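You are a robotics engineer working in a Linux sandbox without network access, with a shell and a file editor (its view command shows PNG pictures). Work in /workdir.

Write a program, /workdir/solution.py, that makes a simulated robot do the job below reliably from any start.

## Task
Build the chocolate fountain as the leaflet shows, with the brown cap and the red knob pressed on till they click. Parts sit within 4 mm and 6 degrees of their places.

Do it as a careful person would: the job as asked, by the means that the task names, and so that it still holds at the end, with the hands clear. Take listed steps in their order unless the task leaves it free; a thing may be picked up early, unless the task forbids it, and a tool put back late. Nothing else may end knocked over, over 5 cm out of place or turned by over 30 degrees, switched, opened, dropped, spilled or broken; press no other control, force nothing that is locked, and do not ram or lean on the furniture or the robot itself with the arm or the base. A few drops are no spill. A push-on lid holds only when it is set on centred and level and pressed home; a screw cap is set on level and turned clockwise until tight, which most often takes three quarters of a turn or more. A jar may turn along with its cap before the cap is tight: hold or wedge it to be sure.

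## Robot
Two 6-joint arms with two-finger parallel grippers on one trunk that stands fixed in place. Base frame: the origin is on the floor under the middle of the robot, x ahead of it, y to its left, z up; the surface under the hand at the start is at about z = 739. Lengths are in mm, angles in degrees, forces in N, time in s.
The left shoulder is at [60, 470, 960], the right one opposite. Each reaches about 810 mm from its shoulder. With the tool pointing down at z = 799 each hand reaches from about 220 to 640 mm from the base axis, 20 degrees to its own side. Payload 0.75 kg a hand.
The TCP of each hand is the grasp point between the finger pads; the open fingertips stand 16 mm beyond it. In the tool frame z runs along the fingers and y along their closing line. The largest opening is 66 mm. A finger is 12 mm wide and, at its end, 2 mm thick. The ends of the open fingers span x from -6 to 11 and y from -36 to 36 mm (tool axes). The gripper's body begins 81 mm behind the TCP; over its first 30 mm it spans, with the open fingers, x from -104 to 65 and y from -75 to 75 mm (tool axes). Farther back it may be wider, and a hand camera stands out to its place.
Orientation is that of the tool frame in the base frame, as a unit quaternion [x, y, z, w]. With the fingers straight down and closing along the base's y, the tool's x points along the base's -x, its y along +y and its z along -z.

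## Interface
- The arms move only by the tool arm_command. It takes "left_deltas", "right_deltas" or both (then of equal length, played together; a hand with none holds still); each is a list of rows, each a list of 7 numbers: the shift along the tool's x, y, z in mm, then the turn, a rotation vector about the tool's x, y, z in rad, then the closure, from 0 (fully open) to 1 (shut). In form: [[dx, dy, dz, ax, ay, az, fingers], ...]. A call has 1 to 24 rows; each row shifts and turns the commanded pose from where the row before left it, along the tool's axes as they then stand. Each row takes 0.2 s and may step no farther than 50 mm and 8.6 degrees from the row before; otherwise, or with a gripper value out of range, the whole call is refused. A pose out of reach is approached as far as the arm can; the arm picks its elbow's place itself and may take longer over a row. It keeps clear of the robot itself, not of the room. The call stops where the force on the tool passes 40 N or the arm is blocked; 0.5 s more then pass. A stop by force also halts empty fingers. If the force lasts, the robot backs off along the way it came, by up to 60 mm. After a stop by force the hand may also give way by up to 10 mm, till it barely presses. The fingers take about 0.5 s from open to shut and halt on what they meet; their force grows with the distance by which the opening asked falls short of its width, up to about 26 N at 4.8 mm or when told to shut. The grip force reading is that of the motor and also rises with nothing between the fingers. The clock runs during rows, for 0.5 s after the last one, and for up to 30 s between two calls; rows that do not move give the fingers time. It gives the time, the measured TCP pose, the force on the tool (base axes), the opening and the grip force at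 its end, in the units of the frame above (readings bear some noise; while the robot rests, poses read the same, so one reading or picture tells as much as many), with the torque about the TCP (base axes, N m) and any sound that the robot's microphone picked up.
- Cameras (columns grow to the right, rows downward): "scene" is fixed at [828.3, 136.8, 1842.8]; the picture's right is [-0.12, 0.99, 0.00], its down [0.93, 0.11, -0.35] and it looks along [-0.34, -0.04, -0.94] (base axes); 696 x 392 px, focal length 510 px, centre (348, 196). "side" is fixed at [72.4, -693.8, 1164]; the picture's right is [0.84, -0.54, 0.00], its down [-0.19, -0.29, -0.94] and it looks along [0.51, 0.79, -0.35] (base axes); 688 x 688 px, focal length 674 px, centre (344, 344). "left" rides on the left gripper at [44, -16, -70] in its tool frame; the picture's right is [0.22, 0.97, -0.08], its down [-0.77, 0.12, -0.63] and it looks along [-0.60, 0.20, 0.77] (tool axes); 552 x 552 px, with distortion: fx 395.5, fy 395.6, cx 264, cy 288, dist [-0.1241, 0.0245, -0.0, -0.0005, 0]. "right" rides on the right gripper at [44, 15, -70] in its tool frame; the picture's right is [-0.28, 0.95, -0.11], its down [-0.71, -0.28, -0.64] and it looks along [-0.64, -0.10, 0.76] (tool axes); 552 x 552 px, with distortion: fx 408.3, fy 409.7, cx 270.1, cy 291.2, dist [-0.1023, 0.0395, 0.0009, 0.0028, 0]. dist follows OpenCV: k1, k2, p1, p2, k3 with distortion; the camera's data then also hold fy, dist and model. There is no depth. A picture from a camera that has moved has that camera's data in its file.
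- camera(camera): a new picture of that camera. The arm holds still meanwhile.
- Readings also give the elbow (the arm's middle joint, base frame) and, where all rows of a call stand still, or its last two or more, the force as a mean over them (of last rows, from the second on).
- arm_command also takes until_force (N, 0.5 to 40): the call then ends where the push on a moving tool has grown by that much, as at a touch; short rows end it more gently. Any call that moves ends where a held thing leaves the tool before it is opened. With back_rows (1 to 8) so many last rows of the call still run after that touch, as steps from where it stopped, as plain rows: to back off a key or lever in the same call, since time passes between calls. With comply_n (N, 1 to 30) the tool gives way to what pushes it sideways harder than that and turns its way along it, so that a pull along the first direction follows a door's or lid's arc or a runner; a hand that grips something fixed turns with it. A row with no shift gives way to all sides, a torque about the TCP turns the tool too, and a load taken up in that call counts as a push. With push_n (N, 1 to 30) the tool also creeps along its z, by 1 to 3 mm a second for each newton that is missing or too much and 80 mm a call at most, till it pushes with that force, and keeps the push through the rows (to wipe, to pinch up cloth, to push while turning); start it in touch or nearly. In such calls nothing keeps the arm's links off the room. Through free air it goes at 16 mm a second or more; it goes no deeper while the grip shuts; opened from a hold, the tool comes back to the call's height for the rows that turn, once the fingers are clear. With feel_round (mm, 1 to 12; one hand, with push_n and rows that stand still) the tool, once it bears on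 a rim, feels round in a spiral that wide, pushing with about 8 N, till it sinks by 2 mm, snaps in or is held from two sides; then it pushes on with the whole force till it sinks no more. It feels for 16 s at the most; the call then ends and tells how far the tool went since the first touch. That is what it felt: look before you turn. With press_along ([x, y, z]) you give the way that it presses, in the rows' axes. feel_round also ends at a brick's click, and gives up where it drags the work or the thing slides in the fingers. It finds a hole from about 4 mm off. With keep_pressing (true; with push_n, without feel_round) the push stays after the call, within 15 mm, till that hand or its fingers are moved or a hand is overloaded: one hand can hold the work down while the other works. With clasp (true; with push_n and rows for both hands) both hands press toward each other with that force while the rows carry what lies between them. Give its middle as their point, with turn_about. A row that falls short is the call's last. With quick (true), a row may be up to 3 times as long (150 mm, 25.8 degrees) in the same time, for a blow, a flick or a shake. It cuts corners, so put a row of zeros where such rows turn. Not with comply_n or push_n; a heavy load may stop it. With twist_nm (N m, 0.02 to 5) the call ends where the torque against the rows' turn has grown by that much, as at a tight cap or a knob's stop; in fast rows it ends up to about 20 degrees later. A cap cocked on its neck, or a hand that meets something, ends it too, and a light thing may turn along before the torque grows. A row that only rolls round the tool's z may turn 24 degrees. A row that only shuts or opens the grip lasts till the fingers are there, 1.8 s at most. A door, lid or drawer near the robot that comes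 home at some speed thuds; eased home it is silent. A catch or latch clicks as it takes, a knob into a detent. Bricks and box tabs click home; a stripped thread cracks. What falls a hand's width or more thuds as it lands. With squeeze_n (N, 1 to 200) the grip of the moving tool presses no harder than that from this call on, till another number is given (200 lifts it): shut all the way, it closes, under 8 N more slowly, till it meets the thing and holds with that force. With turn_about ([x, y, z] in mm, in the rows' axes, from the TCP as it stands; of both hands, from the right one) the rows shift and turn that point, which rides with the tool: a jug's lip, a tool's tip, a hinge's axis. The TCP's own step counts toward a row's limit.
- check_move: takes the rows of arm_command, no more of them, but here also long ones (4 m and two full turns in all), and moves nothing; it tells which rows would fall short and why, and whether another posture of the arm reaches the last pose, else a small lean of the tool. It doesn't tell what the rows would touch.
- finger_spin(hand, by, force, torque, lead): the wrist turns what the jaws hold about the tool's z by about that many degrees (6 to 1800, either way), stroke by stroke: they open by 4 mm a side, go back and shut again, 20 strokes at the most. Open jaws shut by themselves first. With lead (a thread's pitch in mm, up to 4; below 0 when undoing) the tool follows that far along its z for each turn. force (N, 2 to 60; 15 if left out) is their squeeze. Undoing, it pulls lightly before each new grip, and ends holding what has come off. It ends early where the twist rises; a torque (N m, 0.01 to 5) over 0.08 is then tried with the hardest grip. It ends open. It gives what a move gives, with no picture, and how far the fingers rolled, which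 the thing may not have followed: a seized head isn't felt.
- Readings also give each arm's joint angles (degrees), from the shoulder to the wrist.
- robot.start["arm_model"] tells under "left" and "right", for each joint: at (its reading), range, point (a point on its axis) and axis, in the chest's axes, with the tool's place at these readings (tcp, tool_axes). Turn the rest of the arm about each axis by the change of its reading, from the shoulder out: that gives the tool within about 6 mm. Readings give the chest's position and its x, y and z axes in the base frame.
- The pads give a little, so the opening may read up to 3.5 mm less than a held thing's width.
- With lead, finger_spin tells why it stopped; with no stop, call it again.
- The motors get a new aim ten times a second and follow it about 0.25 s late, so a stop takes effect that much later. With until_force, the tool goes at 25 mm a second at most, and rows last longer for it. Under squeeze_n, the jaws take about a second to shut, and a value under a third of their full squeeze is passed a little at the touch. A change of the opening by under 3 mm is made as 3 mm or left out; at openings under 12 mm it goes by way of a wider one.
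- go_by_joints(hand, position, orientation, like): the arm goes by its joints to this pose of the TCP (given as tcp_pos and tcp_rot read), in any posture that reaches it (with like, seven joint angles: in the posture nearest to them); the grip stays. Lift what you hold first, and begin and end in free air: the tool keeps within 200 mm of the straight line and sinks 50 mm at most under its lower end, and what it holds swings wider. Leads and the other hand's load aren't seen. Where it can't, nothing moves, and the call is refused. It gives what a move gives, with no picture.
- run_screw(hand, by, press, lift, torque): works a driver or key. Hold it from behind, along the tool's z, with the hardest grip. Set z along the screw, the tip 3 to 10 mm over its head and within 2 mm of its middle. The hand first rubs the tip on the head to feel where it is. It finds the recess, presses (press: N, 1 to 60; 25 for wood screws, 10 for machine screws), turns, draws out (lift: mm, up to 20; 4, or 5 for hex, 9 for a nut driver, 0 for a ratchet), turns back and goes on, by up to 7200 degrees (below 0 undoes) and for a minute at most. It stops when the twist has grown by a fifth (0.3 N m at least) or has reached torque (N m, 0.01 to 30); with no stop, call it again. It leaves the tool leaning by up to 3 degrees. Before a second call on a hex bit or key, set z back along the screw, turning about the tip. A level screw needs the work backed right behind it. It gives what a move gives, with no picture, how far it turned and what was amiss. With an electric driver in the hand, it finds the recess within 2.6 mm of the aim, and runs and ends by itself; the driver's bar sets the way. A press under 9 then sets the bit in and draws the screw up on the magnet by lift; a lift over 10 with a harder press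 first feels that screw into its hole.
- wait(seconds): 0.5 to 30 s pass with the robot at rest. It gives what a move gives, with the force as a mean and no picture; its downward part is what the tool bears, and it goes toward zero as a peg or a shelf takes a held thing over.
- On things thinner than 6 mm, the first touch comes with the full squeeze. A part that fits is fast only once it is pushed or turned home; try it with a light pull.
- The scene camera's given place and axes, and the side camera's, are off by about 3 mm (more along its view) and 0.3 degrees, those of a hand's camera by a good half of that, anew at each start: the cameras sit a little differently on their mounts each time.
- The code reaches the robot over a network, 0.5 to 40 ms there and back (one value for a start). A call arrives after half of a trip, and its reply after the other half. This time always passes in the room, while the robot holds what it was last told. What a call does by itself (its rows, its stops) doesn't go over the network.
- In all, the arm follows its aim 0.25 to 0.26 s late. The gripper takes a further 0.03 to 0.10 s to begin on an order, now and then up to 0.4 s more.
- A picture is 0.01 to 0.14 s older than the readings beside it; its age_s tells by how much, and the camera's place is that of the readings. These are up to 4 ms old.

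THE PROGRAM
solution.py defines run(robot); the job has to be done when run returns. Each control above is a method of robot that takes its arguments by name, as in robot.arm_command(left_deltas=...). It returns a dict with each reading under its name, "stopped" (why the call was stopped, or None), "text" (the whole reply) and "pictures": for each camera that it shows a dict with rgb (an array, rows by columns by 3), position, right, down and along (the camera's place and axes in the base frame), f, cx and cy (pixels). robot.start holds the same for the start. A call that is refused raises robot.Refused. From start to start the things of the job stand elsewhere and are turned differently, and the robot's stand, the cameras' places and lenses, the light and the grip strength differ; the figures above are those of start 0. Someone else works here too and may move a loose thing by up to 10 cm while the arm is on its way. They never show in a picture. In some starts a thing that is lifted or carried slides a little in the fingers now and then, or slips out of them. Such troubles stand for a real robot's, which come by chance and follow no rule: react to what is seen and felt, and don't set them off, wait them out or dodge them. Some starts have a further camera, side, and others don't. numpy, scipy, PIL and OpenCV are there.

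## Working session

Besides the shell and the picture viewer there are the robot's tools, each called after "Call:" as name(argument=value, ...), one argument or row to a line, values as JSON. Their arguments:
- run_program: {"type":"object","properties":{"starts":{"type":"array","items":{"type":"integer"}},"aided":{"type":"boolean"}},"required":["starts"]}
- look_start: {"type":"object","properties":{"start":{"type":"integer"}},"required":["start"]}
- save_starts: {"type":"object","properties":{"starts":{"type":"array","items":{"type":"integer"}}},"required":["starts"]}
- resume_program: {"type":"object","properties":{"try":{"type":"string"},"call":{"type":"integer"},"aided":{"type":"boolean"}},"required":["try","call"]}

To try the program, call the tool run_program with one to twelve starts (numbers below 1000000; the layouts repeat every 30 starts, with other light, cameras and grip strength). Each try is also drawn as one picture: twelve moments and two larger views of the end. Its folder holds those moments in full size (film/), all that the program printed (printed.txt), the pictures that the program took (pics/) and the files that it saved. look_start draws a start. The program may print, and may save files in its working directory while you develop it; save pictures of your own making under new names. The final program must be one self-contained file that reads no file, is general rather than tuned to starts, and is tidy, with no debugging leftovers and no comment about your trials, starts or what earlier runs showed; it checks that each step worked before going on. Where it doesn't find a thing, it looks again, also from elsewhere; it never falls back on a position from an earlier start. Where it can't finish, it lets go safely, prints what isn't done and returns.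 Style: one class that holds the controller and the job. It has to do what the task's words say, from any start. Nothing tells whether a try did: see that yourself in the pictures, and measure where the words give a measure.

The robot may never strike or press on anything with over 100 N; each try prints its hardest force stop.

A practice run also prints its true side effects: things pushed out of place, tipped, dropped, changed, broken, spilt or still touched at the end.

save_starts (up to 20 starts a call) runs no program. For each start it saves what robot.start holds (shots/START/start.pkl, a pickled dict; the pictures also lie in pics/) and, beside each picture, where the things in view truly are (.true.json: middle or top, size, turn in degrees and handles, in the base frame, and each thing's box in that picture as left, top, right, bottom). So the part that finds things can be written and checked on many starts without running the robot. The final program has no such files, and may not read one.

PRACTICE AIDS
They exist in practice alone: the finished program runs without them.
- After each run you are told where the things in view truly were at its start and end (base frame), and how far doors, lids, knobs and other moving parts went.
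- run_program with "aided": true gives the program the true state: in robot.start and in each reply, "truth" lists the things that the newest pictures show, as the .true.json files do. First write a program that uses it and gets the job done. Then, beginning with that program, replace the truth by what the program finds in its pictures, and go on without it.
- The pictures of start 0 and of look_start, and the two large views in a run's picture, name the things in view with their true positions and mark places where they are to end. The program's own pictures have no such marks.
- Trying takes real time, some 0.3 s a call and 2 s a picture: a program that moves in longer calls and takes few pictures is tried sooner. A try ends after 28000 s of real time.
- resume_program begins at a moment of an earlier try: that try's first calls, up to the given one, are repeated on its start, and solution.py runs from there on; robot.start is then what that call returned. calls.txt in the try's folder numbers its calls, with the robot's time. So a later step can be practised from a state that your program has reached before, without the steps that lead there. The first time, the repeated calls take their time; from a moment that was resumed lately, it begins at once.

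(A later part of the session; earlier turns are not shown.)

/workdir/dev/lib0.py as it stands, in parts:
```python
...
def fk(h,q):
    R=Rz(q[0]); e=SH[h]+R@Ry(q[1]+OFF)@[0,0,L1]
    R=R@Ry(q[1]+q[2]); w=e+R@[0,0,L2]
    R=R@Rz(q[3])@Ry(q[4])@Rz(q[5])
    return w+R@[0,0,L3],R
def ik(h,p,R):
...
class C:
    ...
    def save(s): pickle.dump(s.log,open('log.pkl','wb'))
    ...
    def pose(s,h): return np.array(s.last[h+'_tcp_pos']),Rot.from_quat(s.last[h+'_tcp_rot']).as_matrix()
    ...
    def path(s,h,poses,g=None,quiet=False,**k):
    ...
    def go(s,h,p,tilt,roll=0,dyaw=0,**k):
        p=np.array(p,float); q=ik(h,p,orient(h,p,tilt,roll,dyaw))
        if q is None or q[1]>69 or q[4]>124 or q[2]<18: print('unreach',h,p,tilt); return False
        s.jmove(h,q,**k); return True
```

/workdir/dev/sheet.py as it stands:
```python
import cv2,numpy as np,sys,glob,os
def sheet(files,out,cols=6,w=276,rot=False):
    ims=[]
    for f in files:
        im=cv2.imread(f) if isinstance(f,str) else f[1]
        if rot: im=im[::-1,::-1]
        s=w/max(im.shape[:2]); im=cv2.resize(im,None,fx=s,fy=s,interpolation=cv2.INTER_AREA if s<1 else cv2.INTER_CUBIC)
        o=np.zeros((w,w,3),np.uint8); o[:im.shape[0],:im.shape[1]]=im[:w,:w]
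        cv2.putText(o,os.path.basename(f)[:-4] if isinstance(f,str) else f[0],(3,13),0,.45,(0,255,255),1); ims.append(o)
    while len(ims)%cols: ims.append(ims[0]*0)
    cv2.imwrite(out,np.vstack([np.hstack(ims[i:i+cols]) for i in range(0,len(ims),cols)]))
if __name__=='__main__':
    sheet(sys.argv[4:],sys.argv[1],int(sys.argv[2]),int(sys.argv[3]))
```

```bash
cd /workdir && cat dev/vis0.py && cat dev/geo.py && cat dev/kin1.py
```

```text
import numpy as np, cv2, pickle, glob, json
from scipy.spatial.transform import Rotation as Rot
from lib0 import *
def rv(v): return cv2.Rodrigues(np.asarray(v,float))[0]
class View:
    def __init__(s,c,rgb,name=''):
        s.c=c; s.rgb=rgb; s.name=name
        R=np.c_[c['right'],c['down'],c['along']]; u,_,v=np.linalg.svd(R); s.R=u@v; s.p=np.array(c['position'],float)
        s.R0,s.p0=s.R.copy(),s.p.copy()
        s.mask=np.ones(rgb.shape[:2],np.uint8)
    @property
    def L(s): return cv2.GaussianBlur(np.sqrt(s.rgb.astype(np.float32)+10)*24,(0,0),.7)
    def pc(s,x):
        c=s.c; z=np.maximum(x[:,2],1); u=x[:,0]/z; v=x[:,1]/z
        if 'dist' in c:
            k1,k2,p1,p2,k3=c['dist']; r2=np.minimum(u*u+v*v,1.6); k=1+k1*r2+k2*r2*r2
            u,v=u*k+2*p1*u*v+p2*(r2+2*u*u), v*k+p1*(r2+2*v*v)+2*p2*u*v
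        return np.c_[c['cx']+c['f']*u,c['cy']+c.get('fy',c['f'])*v]-.5
    def proj(s,X): return s.pc((X-s.p)@s.R)
    def ok(s,u):
        h,w=s.mask.shape; k=(u[:,0]>3)&(u[:,0]<w-4)&(u[:,1]>3)&(u[:,1]<h-4)
        k[k]=s.mask[u[k,1].astype(int),u[k,0].astype(int)]>0
        return k
def hidden(prof,X,eye,eps=.4):
    """X, eye in the local frame"""
    d=eye-X; d=d/np.linalg.norm(d,axis=1)[:,None]
    r0,z0=prof[:-1].T; dr,dz=np.diff(prof,axis=0).T
    dz=np.where(abs(dz)<1e-3,1e-3,dz); k=dr/dz
    rr=r0+k*(X[:,2:]-z0); kd=k*d[:,2:]
    a=(d[:,:2]**2).sum(1)[:,None]-kd**2; b=(X[:,:2]*d[:,:2]).sum(1)[:,None]-rr*kd; c=(X[:,:2]**2).sum(1)[:,None]-rr**2
    D=b*b-a*c; sq=np.sqrt(np.maximum(D,0)); out=np.zeros(len(X),bool)
    for sg in(-1,1):
        t=(-b+sg*sq)/np.where(abs(a)<1e-12,1e-12,a); w=(X[:,2:]+t*d[:,2:]-z0)/dz
        out|=((D>0)&(t>eps)&(w>=0)&(w<=1)).any(1)
    return out
def contour(prof,eye,step):
    """profile runs from the bottom inside, outwards, up, inwards. returns (pos along profile, angle, tangent)"""
    d=np.diff(prof,axis=0); ln=np.hypot(*d.T); n=np.c_[d[:,1],-d[:,0]]/ln[:,None]
    er=np.hypot(*eye[:2])+1e-9; ea=np.arctan2(eye[1],eye[0])
    k=n[:,1]*(eye[2]-prof[:-1,1])-n[:,0]*prof[:-1,0]
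    closed=np.allclose(prof[0],prof[-1]); S=[];A=[];T=[]
    for i in range(len(d)):
        if abs(k[i])<abs(n[i,0])*er:
            m=max(1,int(ln[i]/step))
            for a in ea+np.array([-1,1])*np.arccos(-k[i]/(n[i,0]*er)):
                S.append(i+(np.arange(m)+.5)/m); A.append(np.full(m,a)); T.append(np.tile([d[i,0]*np.cos(a),d[i,0]*np.sin(a),d[i,1]]/ln[i],(m,1)))
        if prof[i,0]<.1 : continue
        m=max(12,int(6.28*prof[i,0]/step)); a=np.arange(m)*2*np.pi/m
        f1=n[i,0]*er*np.cos(a)+k[i]>0; f0=n[i-1,0]*er*np.cos(a)+k[i-1]>0
        keep=f1 if (i==0 and not closed) else (f0|f1) if n[i]@n[i-1]<.85 else f0!=f1
        a=a[keep]+ea; S.append(np.full(len(a),float(i))); A.append(a); T.append(np.c_[-np.sin(a),np.cos(a),0*a])
    return np.concatenate(S),np.concatenate(A),np.vstack(T)
def pts(prof,S,A):
    i=np.arange(len(prof)); r=np.interp(S,i,prof[:,0]); return np.c_[r*np.cos(A),r*np.sin(A),np.interp(S,i,prof[:,1])]
def profile_search(L,u,n,reach):
    d=np.arange(-reach-1,reach+1.1,1,dtype=np.float32); t=np.c_[-n[:,1],n[:,0]]; V=0
    for o in(-1.3,0,1.3):
        m=((u+o*t)[:,None]+d[None,:,None]*n[:,None]).astype(np.float32)
        V=V+cv2.remap(L,m,None,cv2.INTER_LINEAR,borderMode=cv2.BORDER_REPLICATE)/3
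    g=np.sqrt((np.diff(V,axis=1)**2).mean(2)); a,b,c=g[:,:-2],g[:,1:-1],g[:,2:]
    pk=(b>a)&(b>=c); pos=(d[1:-2]+.5)[None]+np.where(pk,.5*(a-c)/np.minimum(a-2*b+c,-1e-6),0)
    return pos,np.where(pk,b,0)
def load_run(run):
    log=pickle.load(open(run+'/log.pkl','rb')); files=sorted(glob.glob(run+'/pics/*.png'),key=lambda f:int(f.split('/')[-1].split('_')[0])); files=[f for f in files if '/000_' not in f]
    V=[]; 
    for cam,c in log[0]['reply']['pictures'].items():
        if cam in('scene','side'): V.append(View(c,cv2.imread(f'{run}/pics/000_{cam}.png')[:,:,::-1],cam)); V[-1].f=cam
    cams=[e for e in log if e['name']=='camera']; assert len(cams)==len(files)
    for e,f in zip(cams,files):
        v=View(e['reply']['pictures'][e['args']],cv2.imread(f)[:,:,::-1],e['args']); v.e=e; v.f=f.split('/')[-1][:-4]; V.append(v)
        if v.name in SH:
            v.tp=np.array(e['last'][v.name+'_tcp_pos']); v.tR=Rot.from_quat(e['last'][v.name+'_tcp_rot']).as_matrix(); v.q=q6(v.name,e['last'][v.name+'_joint angles']); v.qc=ik(v.name,*e['cmd'][v.name])
    for h in SH:
        l=[v.rgb.max(2) for v in V if v.name==h]
        if not l: continue
        m=np.percentile(l,90,axis=0)>75
        m=cv2.erode(m.astype(np.uint8),np.ones((13,13)))
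        for v in V:
            if v.name==h: v.mask=m
    return log,V
import sys; sys.path.insert(0,'/workdir/dev')
from vis0 import *
from sheet import sheet
G=dict(sp_o=23.5,sp_i=19,sp_l=33,sp_s=24,se_o=24,se_i=14.5,se_h=9.7,
 tu_f=26,tu_fh=4,tu_o=17,tu_i=14.5,tu_h=131,
 ti_o=23,ti_i=19,ti_h=28,ti_c=18,tl=63.7,tm=51.3,ts=39.5,tl1=56,tm1=46,ts1=36,tl2=44,tm2=37,ts2=31,
 cr_b=23,cr_t=28,cr_ti=25,cr_h=25,cr_k=10,cr_i=19,cr_ih=10,
 gu_f=17.5,gu_f0=7,gu_f1=10,gu_b=13,gu_o=9.5,gu_i=5,gu_h=29,
 cu_o=20,cu_i=17,cu_h=67.3,ca_o=10.6,ca_t=6.5,ca_k=16.5,ca_h=20.3,kn_o=15,kn_t=13,kn_k=14,kn_h=16.3,
 ba_i=14.5,ba_t=3,ba_o=83,ba_oi=80,ba_h=33,ba_k=25,ba_b=66,
 pl_x=118,pl_y=72.2,pl_h=22,hub_x=-47,dr_o=62,dr_k=55,dr_t=57,dr_h=63,hu_o=13,hu_k=86,hu_t=11,hu_i=6,hu_h=88.5,
 pin_x=80,pin_y=-35,pin_r=4,pin_t=2.7,pin_h=33,ho_x=80,ho_y=34,ho_r=22,ho_z=10,au_r=4,au_h=175,bl=33,bl_h=50)
def models(g):
    g=type('G',(),g); ring=lambda i,o,h:[(i,0),(o,0),(o,h),(i,h),(i,0)]
    tier=lambda r,r1,r2:[(r,0),(r1,g.ti_c/3),(r2,g.ti_c*2/3),(g.ti_o,g.ti_c),(g.ti_o,g.ti_h),(g.ti_i,g.ti_h),(g.ti_i,16)]
    M={'long spacer':ring(g.sp_i,g.sp_o,g.sp_l),'short spacer':ring(g.sp_i,g.sp_o,g.sp_s),'shaft seal':ring(g.se_i,g.se_o,g.se_h),
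    'tower tube':[(g.tu_i,0),(g.tu_f,0),(g.tu_f,g.tu_fh),(g.tu_o,g.tu_fh),(g.tu_o,g.tu_h),(g.tu_i,g.tu_h),(g.tu_i,0)],
    'large tier':tier(g.tl,g.tl1,g.tl2),'medium tier':tier(g.tm,g.tm1,g.tm2),'small tier':tier(g.ts,g.ts1,g.ts2),
    'tower crown':[(g.cr_i,0),(g.cr_b,0),(g.cr_b,g.cr_k),(g.cr_t,g.cr_h),(g.cr_ti,g.cr_h),(g.cr_i+1.5,g.cr_ih),(g.cr_i,g.cr_ih),(g.cr_i,0)],
    'auger guide':[(g.gu_i,0),(g.gu_b,0),(g.gu_b,g.gu_f0),(g.gu_f,g.gu_f0),(g.gu_f,g.gu_f1),(g.gu_o,g.gu_f1),(g.gu_o,g.gu_h),(g.gu_i,g.gu_h),(g.gu_i,0)],
    'skewer cup':[(g.cu_o,0),(g.cu_o,g.cu_h),(g.cu_i,g.cu_h),(g.cu_i,3)],
    'auger cap':[(g.ca_o,0),(g.ca_o,g.ca_k),(g.ca_t,g.ca_h),(0,g.ca_h)],'switch knob':[(g.kn_o,0),(g.kn_o,g.kn_k),(g.kn_t,g.kn_h),(0,g.kn_h)],
    'fountain basin':[(g.ba_i,0),(g.ba_b,0),(g.ba_o,g.ba_k),(g.ba_o,g.ba_h),(g.ba_oi,g.ba_h),(g.ba_oi,g.ba_k),(73,12),(66,5),(60,g.ba_t),(g.ba_i,g.ba_t),(g.ba_i,0)],
    'white auger':[(g.au_r,125),(g.au_r,g.au_h),(0,g.au_h)]}
    M={k:[(np.array(v,float),np.zeros(3))] for k,v in M.items()}
    M['fountain base']=[(np.array([(g.dr_o,g.pl_h),(g.dr_o,g.dr_k),(g.dr_t,g.dr_h),(g.hu_o,g.dr_h),(g.hu_o,g.hu_k),(g.hu_t,g.hu_h),(g.hu_i,g.hu_h),(4.5,78)]),np.array([g.hub_x,0,0])),
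      (np.array([(g.pin_r,g.pl_h),(g.pin_r,g.pin_h-1.3),(g.pin_t,g.pin_h),(0,g.pin_h)]),np.array([g.pin_x,g.pin_y,0])),
      (np.array([(g.ho_r+15,g.pl_h),(g.ho_r,g.pl_h),(g.ho_r,g.ho_z),(0,g.ho_z)]),np.array([g.ho_x,g.ho_y,0])),
      (np.array([g.pl_x,g.pl_y,g.pl_h]),np.zeros(3))]
    return M
def boxhid(b,X,eye):
    d=eye-X; d/=np.linalg.norm(d,axis=1)[:,None]; lo=(np.array([-b[0],-b[1],0])+.1-X)/d; hi=(b-.1-X)/d
    a=np.minimum(lo,hi).max(1); c=np.maximum(lo,hi).min(1); return (a<c)&(a>0)
def boxpts(step,b):
    P=[];T=[]
    for ax in(0,1):
        t=np.linspace(-.97,.97,int(2*b[ax]/step))
        for s in(-1,1):
            for z in(0,1):
                p=np.zeros((len(t),3)); p[:,ax]=t; p[:,1-ax]=s; p[:,2]=z; P.append(p); T.append(np.tile(np.eye(3)[ax],(len(t),1)))
    return np.vstack(P),np.vstack(T)
def local(M,o,k,S,A):
    prof,off=M[o['name']][k]
    return S*prof if prof.ndim==1 else pts(prof,S,A)+off
def features(v,objs,M,s,px=5):
    out=[]
    for i,o in enumerate(objs):
        R=Rz(o['yaw']); eye=(v.p-o['p'])@R/s; x=(o['p']-v.p)@v.R
        if x[2]<.4*np.linalg.norm(x) and np.linalg.norm(x)>200: continue
        for k,(prof,off) in enumerate(M[o['name']]):
            step=px*np.linalg.norm(eye-off)/v.c['f']
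            if prof.ndim==1: S,T=boxpts(step,prof); A=S
            else: S,A,T=contour(prof,eye-off,step)
            X=local(M,o,k,S,A)*s@R.T+o['p']; keep=v.ok(v.proj(X))
            if k==2 or o['name']=='white auger': keep&=S>0
            if keep.any(): out.append([i,k,S[keep],A[keep],X[keep],T[keep]@R.T])
    if not out: return out
    X=np.vstack([f[4] for f in out]); hid=np.zeros(len(X),bool)
    for o in objs:
        R=Rz(o['yaw']); eye=(v.p-o['p'])@R/s; Y=(X-o['p'])@R/s
        for prof,off in M[o['name']]+([(np.array([(45,0),(45,52),(14,52),(14,120),(0,120.)]),0)] if o['name']=='white auger' else []):
            hid|=boxhid(prof,Y,eye) if prof.ndim==1 else hidden(prof,Y-off,eye-off)
    j=0
    for f in out:
        n=len(f[2]); f[2:]=[a[~hid[j:j+n]] for a in f[2:]]; j+=n
    return [f for f in out if len(f[2])]
def normals(v,X,T):
    u=v.proj(X); t=v.proj(X+.1*T)-u; t/=np.linalg.norm(t,axis=1)[:,None]+1e-12; return u,np.c_[-t[:,1],t[:,0]]
def jac(v,X,u,n): return np.stack([((v.proj(X+.01*e)-u)*n).sum(1)/.01 for e in np.eye(3)],1)
def fitcam(v,objs,M,s,reach,coarse=0):
    L=v.L
    for rc in reach:
        F=features(v,objs,M,s)
        if not F: v.score=0; return
        X=np.vstack([f[4] for f in F]); u,n=normals(v,X,np.vstack([f[5] for f in F]))
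        g=jac(v,X,u,n); J=-np.c_[g,np.cross(X-v.p,g)]
        pos,w=profile_search(L,u,n,rc); w=np.minimum(w/8,1)*(w>2); x=np.zeros(6)
        P=np.diag([1/5**2]*3+[1/.03**2]*3)*10
        if coarse:
            sm=cv2.GaussianBlur(w.astype(np.float32),(0,1),3,sigmaY=.01); best=-1
            c=np.radians(np.random.default_rng(0).uniform(-coarse,coarse,(3000,3)))
            r=np.clip(np.round(c@J[:,3:].T+rc).astype(int),0,sm.shape[1]-1); x[3:]=c[sm[np.arange(len(u)),r].sum(1).argmax()]; coarse=0; rc=10
        for sg in np.geomspace(rc/2,1,8):
            e=pos-(J@x)[:,None]; k=w*np.exp(-e*e/2/sg**2); j=k.argmax(1); i=np.arange(len(u)); k=k[i,j]
            x=np.linalg.solve((J.T*k)@J/sg**2+P,(J.T*k)@pos[i,j]/sg**2)
        v.p=v.p+x[:3]; v.R=rv(x[3:])@v.R; v.score=k.mean(); v.n=len(u); v.H=(J.T*k)@J
def draw(v,objs,M,s,z=2):
    im=cv2.resize((255*(v.rgb[:,:,::-1]/255.)**.7).astype(np.uint8),None,fx=z,fy=z,interpolation=cv2.INTER_CUBIC)
    for f in features(v,objs,M,s):
        for p in (v.proj(f[4])+.5)*z-.5: cv2.circle(im,tuple((p*16).astype(int)),16,(0,255,0),-1,cv2.LINE_AA,4)
    return im
def bundle(V,objs,G,s,keys,sg=1.5,reach=6):
    M=models(G); Md=[models({**G,k:G[k]+.01}) for k in keys]; no=len(objs); N=len(keys)+3*no; H=np.eye(N)*.3; b=np.zeros(N); st=[]; tot=[]
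    for v in V:
        F=features(v,objs,M,s)
        if not F or v.score<.25: continue
        X=np.vstack([f[4] for f in F]); u,n=normals(v,X,np.vstack([f[5] for f in F])); g=jac(v,X,u,n); Jc=-np.c_[g,np.cross(X-v.p,g)]
        pos,w=profile_search(v.L,u,n,reach); w=np.minimum(w/10,1)*(w>2); k=w*np.exp(-pos*pos/2/sg**2); j=k.argmax(1); i=np.arange(len(u)); k=k[i,j]; e=pos[i,j]
        J=np.zeros((len(u),N)); a=0
        for f in F:
            sl=slice(a,a+len(f[2])); a=sl.stop; o=objs[f[0]]; R=Rz(o['yaw']); Y=local(M,o,*f[1:4])
            for q,m in enumerate(Md):
                p0,p1=M[o['name']][f[1]],m[o['name']][f[1]]
                if (p0[0]!=p1[0]).any() or (p0[1]!=p1[1]).any(): J[sl,q]=((local(m,o,*f[1:4])-Y)*s@R.T*g[sl]).sum(1)/.01
            c=len(keys)+3*f[0]; J[sl,c:c+2]=g[sl,:2]
            if f[0]==0: J[sl,c+2]=np.radians(np.cross(f[4]-o['p'],g[sl])[:,2])
        A=np.linalg.inv((Jc.T*k)@Jc+np.diag([.1]*3+[1e4]*3)); B=(J.T*k)@Jc; bc=(Jc.T*k)@e
        H+=(J.T*k)@J-B@A@B.T; b+=(J.T*k)@e-B@A@bc; st.append((v,A,B,bc)); tot.append(k.mean())
    for i,o in enumerate(objs):
        c=len(keys)+3*i; H[c,c]+=30; H[c+1,c+1]+=30; b[c:c+2]+=30*(o['centre'][:2]-o['p'][:2])
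    x=np.linalg.solve(H,b)
    for q,k in enumerate(keys): G[k]+=x[q]
    for i,o in enumerate(objs): c=len(keys)+3*i; o['p'][:2]+=x[c:c+2]; o['yaw']+=x[c+2]
    for v,A,B,bc in st: y=A@(bc-B.T@x); v.p=v.p+y[:3]; v.R=rv(y[3:])@v.R
    print('bundle',len(st),np.mean(tot).round(3),abs(x).max().round(2),flush=True)
def things(log):
    objs=[dict(t,p=np.array([*t['centre'][:2],log[0]['reply']['truth'][0]['foot_top_z'][0]])) for t in log[0]['reply']['truth']]
    return objs,np.sum([sum(o['size']) for o in objs])/2759.*235/236
if __name__=='__main__':
    log,V=load_run('runs/005_start3'); objs,s=things(log); print(s); s=228/236; M=models(G)
    for v in V:
        if v.name in SH:
            t,r={'left':([.3,4.6,-5.1],[-.5,2.2,.1]),'right':([-1,-3,-3],[-1.4,-2,0])}[v.name]; D=v.tR@np.diag([-1,1,-1.]); dR=rv(D@np.radians(r))
            v.R=dR@v.R; v.p=v.tp+dR@(v.p-v.tp)+t
        fitcam(v,objs,M,s,(40,12,6) if v.name in SH else (6,4),2.5 if v.name in SH else 0)
    print([(v.f[:3],round(float(v.score),2)) for v in V])
    pickle.dump([(v.p,v.R,v.score) for v in V],open('tmp/poses.pkl','wb'))
    sheet([(v.f,draw(v,objs,M,s,1)) for v in V[1::10]],'tmp/a.png',4,450)
from geo import *
from scipy.optimize import least_squares
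import os
if not os.path.exists('tmp/k1.pkl'):
    log,V=load_run('runs/005_start3'); s=.9675
    G,objs,P=pickle.load(open('tmp/geo2.pkl','rb')); M=models(G); D=[]
    for v,(p,R,sc) in zip(V,P):
        v.p,v.R,v.score=p,R,sc; fitcam(v,objs,M,s,(4,))
        if v.name in SH: D.append(dict(h=v.name,f=v.f,p=v.p,R=v.R,H=v.H,q=ik(v.name,v.tp,v.tR),qr=v.q,qc=v.qc,tp=v.tp,tR=v.tR,p0=v.p0,R0=v.R0,score=v.score))
    pickle.dump(D,open('tmp/k1.pkl','wb'))
D=pickle.load(open('tmp/k1.pkl','rb'))
def axes(h,q):
    R=Rz(q[0]); e=SH[h]+R@Ry(q[1]+OFF)@[0,0,L1]; n=R[:,1]; R=R@Ry(q[1]+q[2]); w=e+R@[0,0,L2]; R5=R@Rz(q[3]); R6=R5@Ry(q[4])
    return [SH[h],SH[h],e,w,w,w],[np.array([0,0,1.]),n,n,R[:,2],R5[:,1],R6[:,2]]
def basis(d):
    P,A=axes(d['h'],d['qr']); c=d['p']; tw=lambda p,a: np.r_[np.cross(a,c-p),a]*np.pi/180; tr=lambda a: np.r_[a,0,0,0]
    J=[tw(p,a) for p,a in zip(P,A)]; B={}
    B['joint']=J
    B['toolrot']=[tw(d['tp'],a) for a in d['tR'].T[:2]]; B['tooltr']=[tr(a) for a in d['tR'].T]
    B['worldrot']=[tw(d['tp'],a) for a in np.eye(3)]
    B['basetr']=[tr(a) for a in np.eye(3)]; B['baserot']=[tw(P[0],a) for a in np.eye(3)[:2]]
    ms=[((P[0]+P[2])/2,.8,1),((P[2]+P[3])/2,.7,2),(P[3]+d['tR'][:,2]*90,.9,5)]
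    tq=[sum(m*np.cross(x-P[j],[0,0,-9.8e-3])@A[j] for x,m,k in ms if k>=j) for j in range(6)]
    B['sag']=[J[j]*tq[j] for j in(1,2,4)]
    B['lag']=[J[j]*((d['qc']-d['qr'])[j]) for j in range(6)]
    B['lash']=[J[j]*np.sign((d['qc']-d['qr'])[j]) for j in range(6)]
    B['len']=[tr((P[2]-P[0])/L1),tr(A[3])]
    B['gain']=[J[j]*np.radians(d['qr'][j]-[0,30,70,0,60,0][j]) for j in range(6)]
    B['sin']=[J[j]*f(np.radians(2*d['qr'][j])) for j in (0,1,2,4) for f in(np.sin,np.cos)]
    return B
if __name__=='__main__':
  for h in SH:
    E=[d for d in D if d['h']==h and d['score']>.6]
    print(np.std([d['tR'].T@(d['p0']-d['tp']) for d in E],0))
    for d in E:
        d['y']=np.r_[d['p']-d['p0'],Rot.from_matrix(d['R']@d['R0'].T).as_rotvec()]; d['B']=basis(d)
        d['W']=np.linalg.cholesky(np.linalg.inv(np.linalg.inv(d['H']+np.diag([.01]*3+[10]*3))*4+np.diag([.2**2]*3+[.001**2]*3))).T
    K=['joint','tooltr','basetr','baserot']
    for ks in (K,*[K+[k] for k in('toolrot','sag','worldrot','lag','lash','len','gain','sin')],list(E[0]['B'])):
        A=[np.array([b for k in ks for b in d['B'][k]]).T for d in E]
        f=lambda x: np.r_[np.concatenate([d['W']@(d['y']-a@x) for d,a in zip(E,A)]),x*.2]
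        r=least_squares(f,np.zeros(A[0].shape[1]),loss='soft_l1',f_scale=2); e=np.array([d['y']-a@r.x for d,a in zip(E,A)]); e[:,3:]*=57.3
        print(h,ks[-1],round(r.cost),np.median(abs(e),0),r.x if len(ks)<7 else '')
```

View /workdir/start0/pics/000_scene.png

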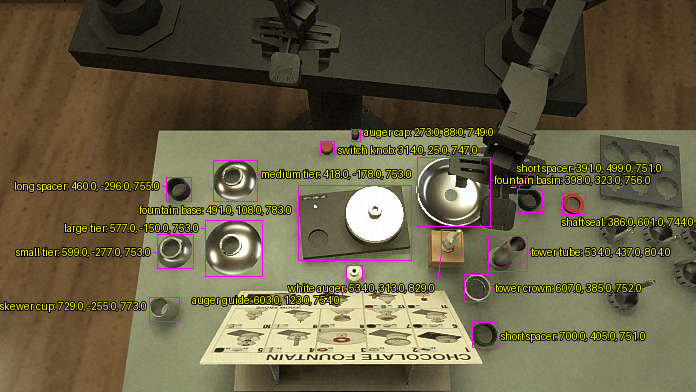

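View /workdir/start0/pics/000_side.png

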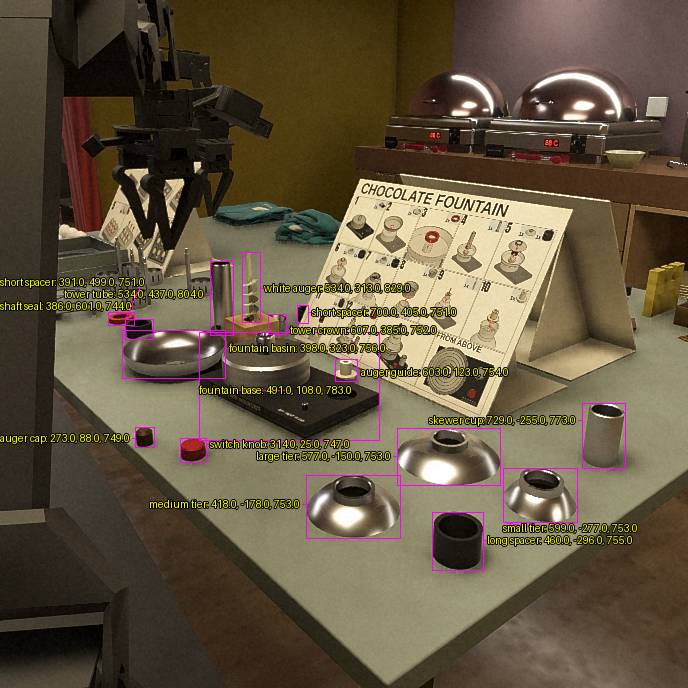

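```bash
cd /workdir && export OMP_NUM_THREADS=1 && ls runs/005_start3/pics/*.png | wc -l && python3 dev/sheet.py tmp/a.png 4 400 $(ls runs/005_start3/pics/*.png | awk 'NR%8==6') $(ls runs/006_start3/pics/*.png | sed -n 8p) && cat dev/grip1.py && cat dev/sheet.py && cat runs/007_start3/out.txt | cut -c1-200 | head -90
```

```text
90
from geo import *
from kin1 import basis
X={'left':np.array([0.67,-0.24,0.26,-1.92,1.67,0.69,-2.46,0.48,4.49,6.97,0.99,0.38,-0.19,0.14]),'right':np.array([0.86,0.29,0.22,-2.29,1.06,0.42,3.14,1.57,-4.25,4.83,0.4,0.13,-0.18,-0.43])}
log,V=load_run('runs/006_start3'); K=['joint','tooltr','basetr','baserot']
def true(h,last,p,R,cam):
    d=dict(h=h,qr=q6(h,last[h+'_joint angles']),p=p,tp=np.array(last[h+'_tcp_pos']),tR=Rot.from_quat(last[h+'_tcp_rot']).as_matrix()); d['qc']=d['qr']
    B=basis(d); x=X[h].copy()
    if not cam: x[6:9]=0
    y=np.array([b for k in K for b in B[k]]).T@x; return p+y[:3],rv(y[3:])@R
out=[]
for v in V[2:]:
    l=v.e['last']; v.p,v.R=true(v.name,l,v.p0,v.R0,True)
    p,R=true('left',l,np.array(l['left_tcp_pos']),Rot.from_quat(l['left_tcp_rot']).as_matrix(),False); gap=l['left_finger_gap']
    eye=R.T@(v.p-p); print(v.f,eye,gap)
    def rect(ax,val,a0,a1,z0,z1,k):
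        A,Z=np.meshgrid(np.arange(a0,a1,1/k),np.arange(z0,z1,1/k)); P=np.c_[A.ravel(),A.ravel(),Z.ravel()]; P[:,ax]=val
        u=v.proj(P@R.T+p).reshape(*A.shape,2).astype(np.float32); im=(255*(cv2.remap(v.rgb[:,:,::-1].copy(),u,None,cv2.INTER_CUBIC)/255.)**.5).astype(np.uint8)
        st=20 if k<5 else 10; o=im.copy()
        for a in range(a0,a1,st): cv2.line(o,(int((a-a0)*k),0),(int((a-a0)*k),999),(0,255,0) if a else (0,0,255)); cv2.putText(im,str(a),(int((a-a0)*k),30),0,.4,(255,0,0))
        for z in range(z0,z1,st): cv2.line(o,(0,int((z-z0)*k)),(999,int((z-z0)*k)),(0,255,0) if z else (0,0,255)); cv2.putText(im,str(z),(0,int((z-z0)*k)),0,.4,(255,0,0))
        out.append((v.f,cv2.addWeighted(im,.75,o,.25,0)))
    if v.f[:3]=='044': rect(1,gap/2,-60,60,-90,30,5)
    if v.f[:3] in('057','060'): rect(1,0,-140,140,-240,40,2.2)
    if v.f[:3] in('060',): rect(1,-gap/2,-60,60,-90,30,5)
    if v.f[:3] in('062','064'): rect(0,0,-140,140,-240,40,2.2)
sheet(out,'tmp/a.png',3,600)
import cv2,numpy as np,sys,glob,os
def sheet(files,out,cols=6,w=276,rot=False):
    ims=[]
    for f in files:
        im=cv2.imread(f) if isinstance(f,str) else f[1]
        if rot: im=im[::-1,::-1]
        s=w/max(im.shape[:2]); im=cv2.resize(im,None,fx=s,fy=s,interpolation=cv2.INTER_AREA if s<1 else cv2.INTER_CUBIC)
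        o=np.zeros((w,w,3),np.uint8); o[:im.shape[0],:im.shape[1]]=im[:w,:w]
        cv2.putText(o,os.path.basename(f)[:-4] if isinstance(f,str) else f[0],(3,13),0,.45,(0,255,255),1); ims.append(o)
    while len(ims)%cols: ims.append(ims[0]*0)
    cv2.imwrite(out,np.vstack([np.hstack(ims[i:i+cols]) for i in range(0,len(ims),cols)]))
if __name__=='__main__':
    sheet(sys.argv[4:],sys.argv[1],int(sys.argv[2]),int(sys.argv[3]))
arr [0. 0. 0.] [-2.7  2.1  0.1] [48.4 33.6 62.5 -0.1 49.3  0.6] [-7.8  0.  -1.7] [ 0.    0.03 -0.05]  ['t: 4.1']
rel [  0.   5. -20.] [  0.5   1.7 -12.1] [48.4 34.2 64.1 -0.4 46.2  0.5] [ 1.6 -0.4  2.1] [-0.02  0.06  0.07]  ['t: 4.8']
rel [  0.   5. -21.] [  0.6   2.  -13.2] [48.5 34.3 64.2 -0.4 46.   0.6] [ 1.  -0.5  1.9] [0.03 0.08 0.07]  ['t: 5.5']
rel [  0.   5. -22.] [  0.8   2.3 -14.7] [48.5 34.4 64.3 -0.5 45.8  0.6] [ 1.5 -1.1  2.5] [0.02 0.1  0.06]  ['t: 6.3']
rel [  0.   5. -23.] [ -0.    2.3 -16.8] [48.5 34.4 64.7 -0.5 45.6  0.6] [ 1.3 -0.2  1.6] [0.02 0.07 0.03]  ['t: 7.0']
rel [  0.   5. -24.] [  0.2   2.5 -17.1] [48.6 34.4 64.8 -0.5 45.4  0.7] [ 1.3 -0.7  2.6] [0.01 0.06 0.06]  ['t: 7.7']
rel [  0.   5. -25.] [  0.4   2.3 -18.5] [48.6 34.6 64.8 -0.5 45.3  0.6] [ 0.7 -0.5  1.6] [-0.03  0.07  0.03]  ['t: 8.4']
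rel [  0.   5. -26.] [  0.4   2.4 -20.1] [48.6 34.6 65.1 -0.5 45.   0.6] [ 1.  -0.4  2.7] [-0.    0.11  0.01]  ['t: 9.1']
rel [  0.    5.5 -26. ] [  0.4   2.6 -20.3] [48.6 34.6 65.1 -0.6 44.9  0.7] [ 0.6 -0.8  1.6] [0.   0.03 0.04]  ['t: 9.8']
rel [  0.   6. -26.] [  0.4   2.6 -20.3] [48.6 34.6 65.1 -0.6 44.9  0.7] [-0.1 -0.5  1.4] [0.   0.01 0.03]  ['t: 10.5']
rel [  0.    6.5 -26. ] [  0.5   2.8 -20.3] [48.6 34.6 65.1 -0.6 44.9  0.7] [ 0.3 -0.3  2.2] [-0.    0.05  0.09]  ['t: 11.3']
rel [  0.   7. -26.] [  0.4   4.4 -21.5] [48.8 34.7 65.1 -0.7 44.9  1. ] [-1.5 -0.7  1.6] [-0.   -0.03  0.05]  ['t: 12.0']
rel [  0.1   7.5 -26. ] [  0.4   4.6 -21.5] [48.8 34.7 65.1 -0.7 44.9  1. ] [-1.4 -0.3  1. ] [ 0.03 -0.01  0.05]  ['t: 12.7']
rel [  0.1   8.  -26. ] [  0.4   4.6 -21.5] [48.8 34.7 65.1 -0.7 44.9  1. ] [-1.3 -0.8  1.8] [ 0.01 -0.    0.03]  ['t: 13.4']
rel [  0.6   8.  -26. ] [  0.4   4.6 -21.5] [48.8 34.7 65.1 -0.7 44.9  1. ] [-1.3 -1.1  1.6] [-0.04 -0.02  0.04]  ['t: 14.1']
rel [  1.1   8.  -26. ] [  0.    4.7 -23. ] [48.8 34.8 65.1 -0.7 45.1  1. ] [-5.4 -0.2 -0.3] [ 0.02 -0.06  0.04]  ['t: 14.8']
rel [  1.6   8.  -26. ] [ -0.3   4.6 -24.2] [48.8 34.9 65.1 -0.8 45.1  1. ] [-5.6 -0.4  0.1] [-0.02 -0.03  0.05]  ['t: 15.5']
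rel [  2.1   8.  -26. ] [ -0.3   4.6 -24.2] [48.8 34.9 65.1 -0.8 45.1  1. ] [-6.1 -0.7  0.1] [-0.02 -0.03  0.08]  ['t: 16.3']
rel [  2.6   8.  -26. ] [  0.    5.5 -26.1] [48.9 35.1 65.  -0.8 45.2  1.1] [-8.6 -0.5 -1.1] [ 0.   -0.09  0.05]  ['t: 17.0']
rel [  3.1   8.  -26. ] [  0.6   5.4 -25.6] [48.9 35.2 64.7 -0.8 45.4  1.1] [-8.4 -1.6 -1.3] [ 0.02 -0.04  0.04]  ['t: 17.7']
rel [  3.1   8.  -29. ] [  1.3   5.5 -27.5] [48.9 35.5 64.6 -0.8 45.2  1.1] [-3.2 -0.8 -0.8] [-0.01  0.1   0.01]  ['t: 19.0']
rel [  3.1   8.  -32. ] [  2.8   5.4 -27.4] [48.9 35.6 64.6 -0.8 44.7  1.1] [-1.  -0.6  0.9] [-0.01  0.09  0.07]  ['t: 20.3']
rel [  3.1   8.  -35. ] [  4.1   5.7 -27.7] [48.9 35.7 64.7 -0.8 44.3  1.1] [ 0.5 -1.   1.6] [-0.    0.09  0.06]  ['t: 21.6']
rel [  3.1   8.  -38. ] [  3.9   5.5 -30.5] [48.9 35.8 64.9 -0.8 43.9  1.1] [ 0.5 -0.6  2.1] [0.01 0.11 0.06]  ['t: 22.9']
rel [  2.1   8.  -38. ] [  3.    5.5 -33.1] [48.9 35.8 65.4 -0.8 43.7  1.1] [ 3.  -1.   1.9] [-0.04  0.08  0.04]  ['t: 23.6']
rel [  1.1   8.  -38. ] [  1.9   5.5 -35.6] [48.9 35.8 65.7 -0.8 43.5  1.1] [ 4.3 -0.   1.3] [-0.04  0.1   0.04]  ['t: 24.4']
rel [  0.1   8.  -38. ] [  0.9   5.6 -38.6] [48.9 35.8 66.2 -0.8 43.3  1.1] [ 5.2 -0.2  1.1] [0.02 0.06 0.04]  ['t: 25.1']
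rel [ -0.9   8.  -38. ] [ -0.2   5.4 -40.9] [48.9 35.9 66.6 -0.8 43.1  1.1] [ 5.9 -0.1  0.8] [-0.02  0.11  0.05]  ['t: 25.8']
[30, 10, 120, 60, 30, 0] [-158.3 -109.7  -77.2] [-157.7 -106.3  -78.4] [ 30.3  10.5 119.7  60.6  30.4  -0.8] [ 6.   0.5 -1.8] [0.01 0.03 0.04]  ['t: 32.7']
[30, 10, 120, 60, -25, 0] [ -92.8 -270.   -11.8] [ -92.2 -267.2  -16. ] [ 30.1  10.4 119.9  59.8 -24.3   1. ] [ 1.7  1.5 -2.4] [-0.03 -0.04 -0.08]  ['t: 35.9']
[30, 10, 120, -40, 25, 60] [-161.1 -251.3  -93.6] [-159.5 -248.4  -96. ] [ 30.   10.4 120.  -39.5  24.1  60.5] [ 4.1 -0.5 -1.7] [ 0.01 -0.04  0.06]  ['t: 43.8']
[30, 10, 120, 10, -25, 0] [ -66.  -211.7   19.6] [ -65.7 -212.2   16.1] [ 30.   10.4 120.   10.4 -25.1   0.9] [ 4.1  0.1 -1.8] [0.02 0.07 0.02]  ['t: 50.2']
[30, 10, 120, 130, 45, -100] [-92.2 -88.2  51. ] [ -78.7 -110.5   43.7] [  30.4   10.4  119.9  139.4   39.4 -115.1] [ 4.6  0.1 -1.4] [-0.01  0.1  -0.09]  ['t: 59.8']
[30, 10, 120, 0, 45, 0] [-242.1 -195.3 -126.7] [-231.6 -224.1 -124.4] [ 30.4  10.2 120.  -13.4  42.6  15.8] [ 3.1 -0.1 -2.1] [-0.01 -0.03  0.03]  ['t: 68.3']
table [0. 0. 0.] [ 19.8 -67.5  26.6] [ 28.6  46.5  76.4 -21.5  24.7  17.8] [1.1 0.6 2. ] [ 0.04  0.1  -0.03]  ['t: 75.9']
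rel [  0.   0. -15.] [ 18.5 -69.1   8.1] [ 28.4  48.5  76.4 -22.3  23.2  18.4] [-2.7 -0.   2.7] [-0.01  0.09  0.01]  ['t: 76.8']
rel [  0.   0. -30.] [ 17.  -71.1  -8.5] [ 28.2  50.3  76.3 -23.4  21.9  19.3] [-7.   0.1  3.2] [-0.02  0.09  0.01]  ['t: 77.8']
rel [  0.   0. -45.] [ 19.9 -72.  -17.8] [ 28.   51.8  75.5 -24.3  20.9  20.2] [-10.5  -0.4   9. ] [-0.01  0.23  0.01]  ['t: 78.7']
rel [  0.   0. -60.] [ 25.  -72.7 -18.5] [ 28.   52.6  74.4 -25.3  20.4  21.1] [-21.8   1.5  22.6] [-0.07  0.49 -0.07]  ['t: 79.6']
rel [  0.   0. -75.] [ 30.6 -73.8 -18.4] [ 28.   53.4  73.1 -26.4  20.5  21.4] [-21.3   0.7  20.8] [0.03 0.32 0.01] stopped in row 2 (right hand): the force on the tool passed its limit at 49 N (the r
rel [  0.   0. -90.] [ 31.5 -73.7 -17.9] [ 28.   53.3  73.4 -27.5  19.6  23.1] [-14.6   1.1  15.2] [-0.04  0.36 -0.07]  ['t: 81.5', 'stops so far: 1, the hardest at 49 N']
rel [   0.    0. -105.] [ 36.3 -73.2 -17.3] [ 28.2  53.9  72.4 -29.   19.4  24.2] [2.5 0.4 0.3] [-0.01  0.02  0.02] stopped in row 2 (right hand): the force on the tool passed its limit at 42 N (the r
rel [   0.    0. -120.] [ 38.9 -73.2 -17.8] [ 28.2  54.3  72.  -29.9  18.9  25.1] [-16.    0.8  14.4] [-0.06  0.31 -0.07]  ['t: 83.6', 'stops so far: 2, the hardest at 49 N']
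rel [0. 0. 0.] [ 21.6 -59.9  76.4] [ 29.8  41.4  76.3 -21.8  28.4  17.9] [ 7.7 -0.  -1.7] [ 0.   -0.04 -0.02]  ['t: 85.3', 'stops so far: 2, the hardest at 49 N']
rel [  0.   0. -35.] [ 24.9 -59.   54.9] [ 29.7  43.9  76.4 -23.6  25.3  19.2] [-4.2 -0.1  1.3] [-0.04  0.09 -0.01]  ['t: 86.5', 'stops so far: 2, the hardest at 49 N']
push [  0.   0. -35.] [ 28.9 -65.8  12.2] [ 28.9  49.3  75.1 -26.4  21.5  21.8] [-6.3  0.3  2.8] [-0.02  0.05  0.  ]  ['t: 89.0', 'stops so far: 2, the hardest at 49 N']
push [  0.   0. -35.] [ 43.7 -69.8 -18.3] [ 28.4  55.1  70.8 -29.7  18.6  24.7] [-22.9   2.5  23.4] [ 0.    0.47 -0.08]  ['t: 91.5', 'stops so far: 2, the hardest at 49 N']
rel [  0.   0. -35.] [ 43.7 -69.8 -18.4] [ 28.4  55.1  70.8 -29.7  18.6  24.7] [-23.6   2.1  24.3] [-0.01  0.45 -0.07]  ['t: 92.2', 'stops so far: 2, the hardest at 49 N']
rel [0. 0. 5.] [ 31.6 -70.9 -13.6] [ 28.4  52.8  73.4 -27.6  20.2  23.3] [ 6.6  0.2 -3.5] [ 0.06 -0.03 -0.02]  ['t: 93.1', 'stops so far: 2, the hardest at 49 N']
rel [ 0.  0. 65.] [ 24.7 -64.5  46.1] [ 29.2  44.9  76.2 -23.7  25.1  19.7] [ 6.2  0.6 -3.8] [ 0.01 -0.07  0.02]  ['t: 94.2', 'stops so far: 2, the hardest at 49 N']
rel [  0.   0. 125.] [ 16.6 -54.4 102. ] [ 30.4  38.4  76.3 -20.3  31.8  16.5] [ 3.6 -0.  -2.8] [ 0.05 -0.07 -0.01]  ['t: 95.3', 'stops so far: 2, the hardest at 49 N']
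```

View /workdir/tmp/a.png

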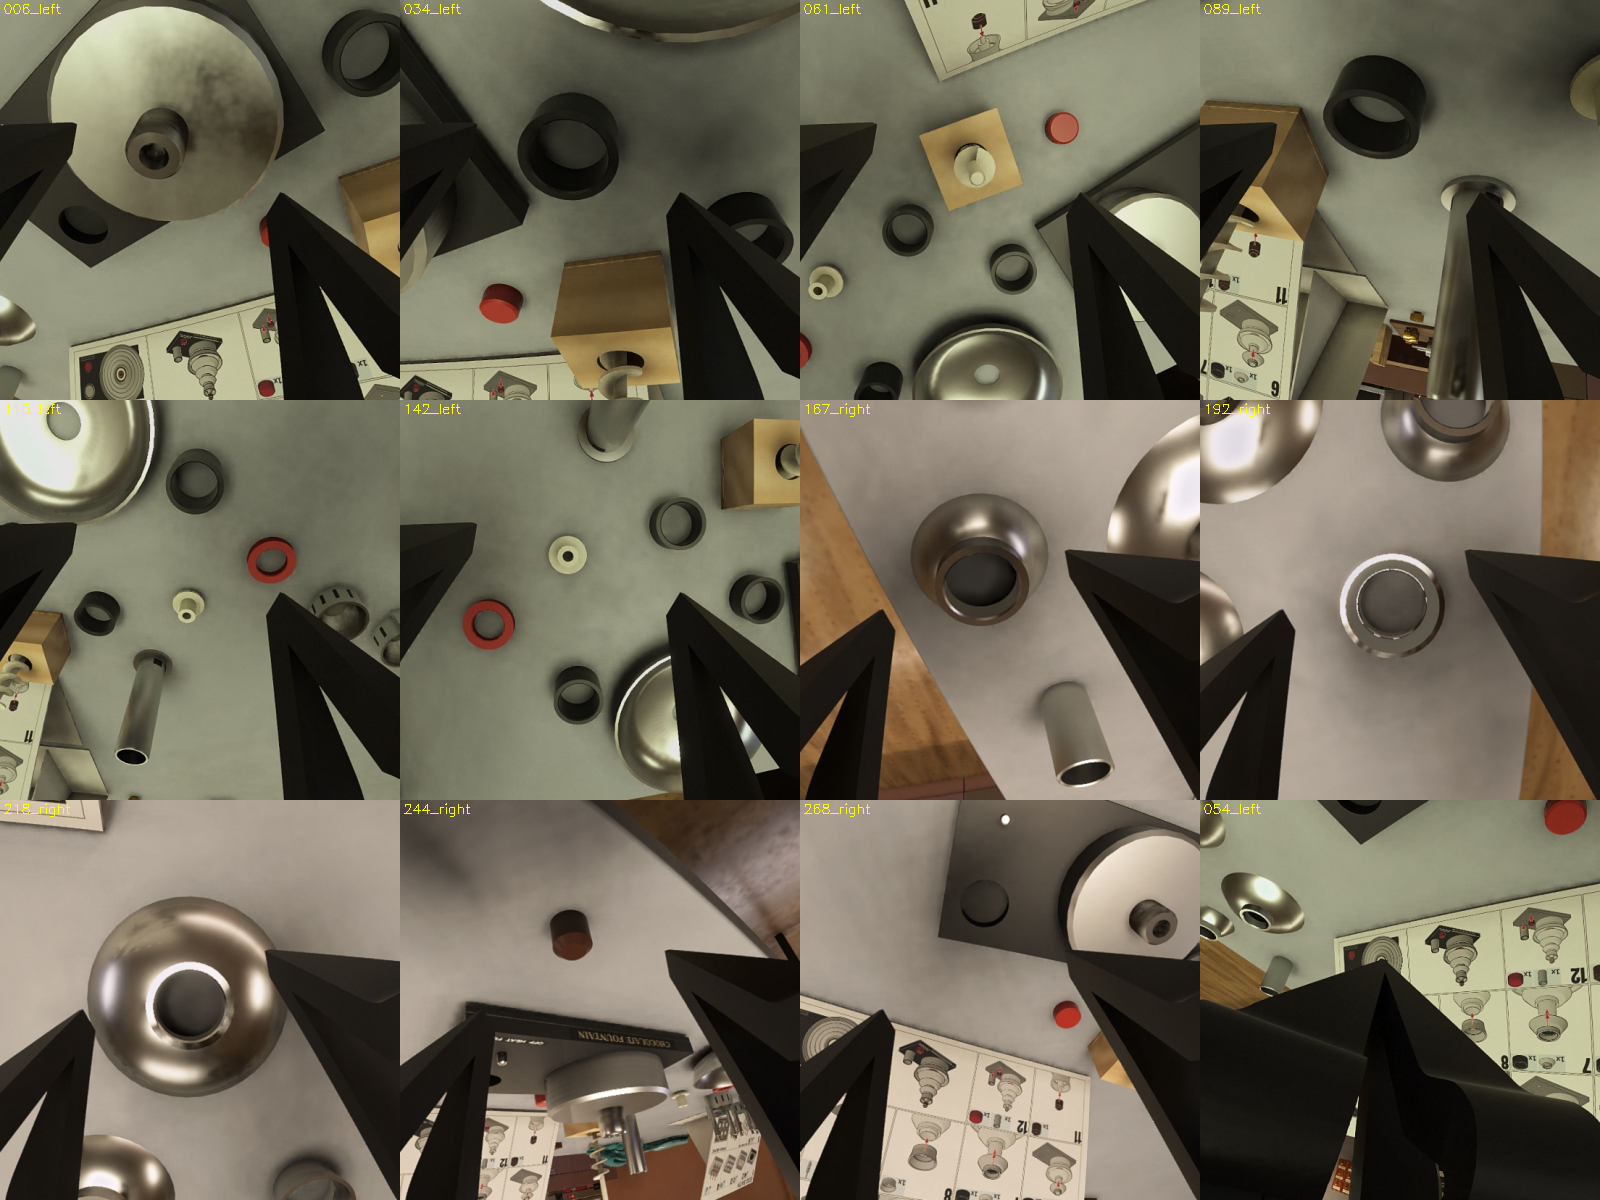

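```bash
cd /workdir && cat > solution.py <<'EOF'
import sys; sys.path.insert(0,'/workdir/dev')
from lib0 import *
def run(robot):
    c=C(robot); h='right'; p=np.array([400,-60,950.])
    c.go(h,p+[0,0,30],30,quiet=True); c.go(h,p,30,quiet=True)
    q0=ik(h,*c.cmd[h]); D=[]
    for j,st in ((0,.05),(1,.08),(2,.08),(3,.15),(4,.15)):
        q=q0.copy()
        for d in [3,3]+[1]*12+[-4,-3]+[-1]*18+[7]:
            q[j]+=d*st; c.path(h,[fk(h,q)],quiet=True); D.append((j,q.copy(),*c.pose(h),c.q(h),c.last[h+'_force'],c.last[h+'_wrist_torque']))
    pickle.dump(D,open('d.pkl','wb')); c.save()
    print(c.last['text'])
EOF
```

```text
(no output)
```

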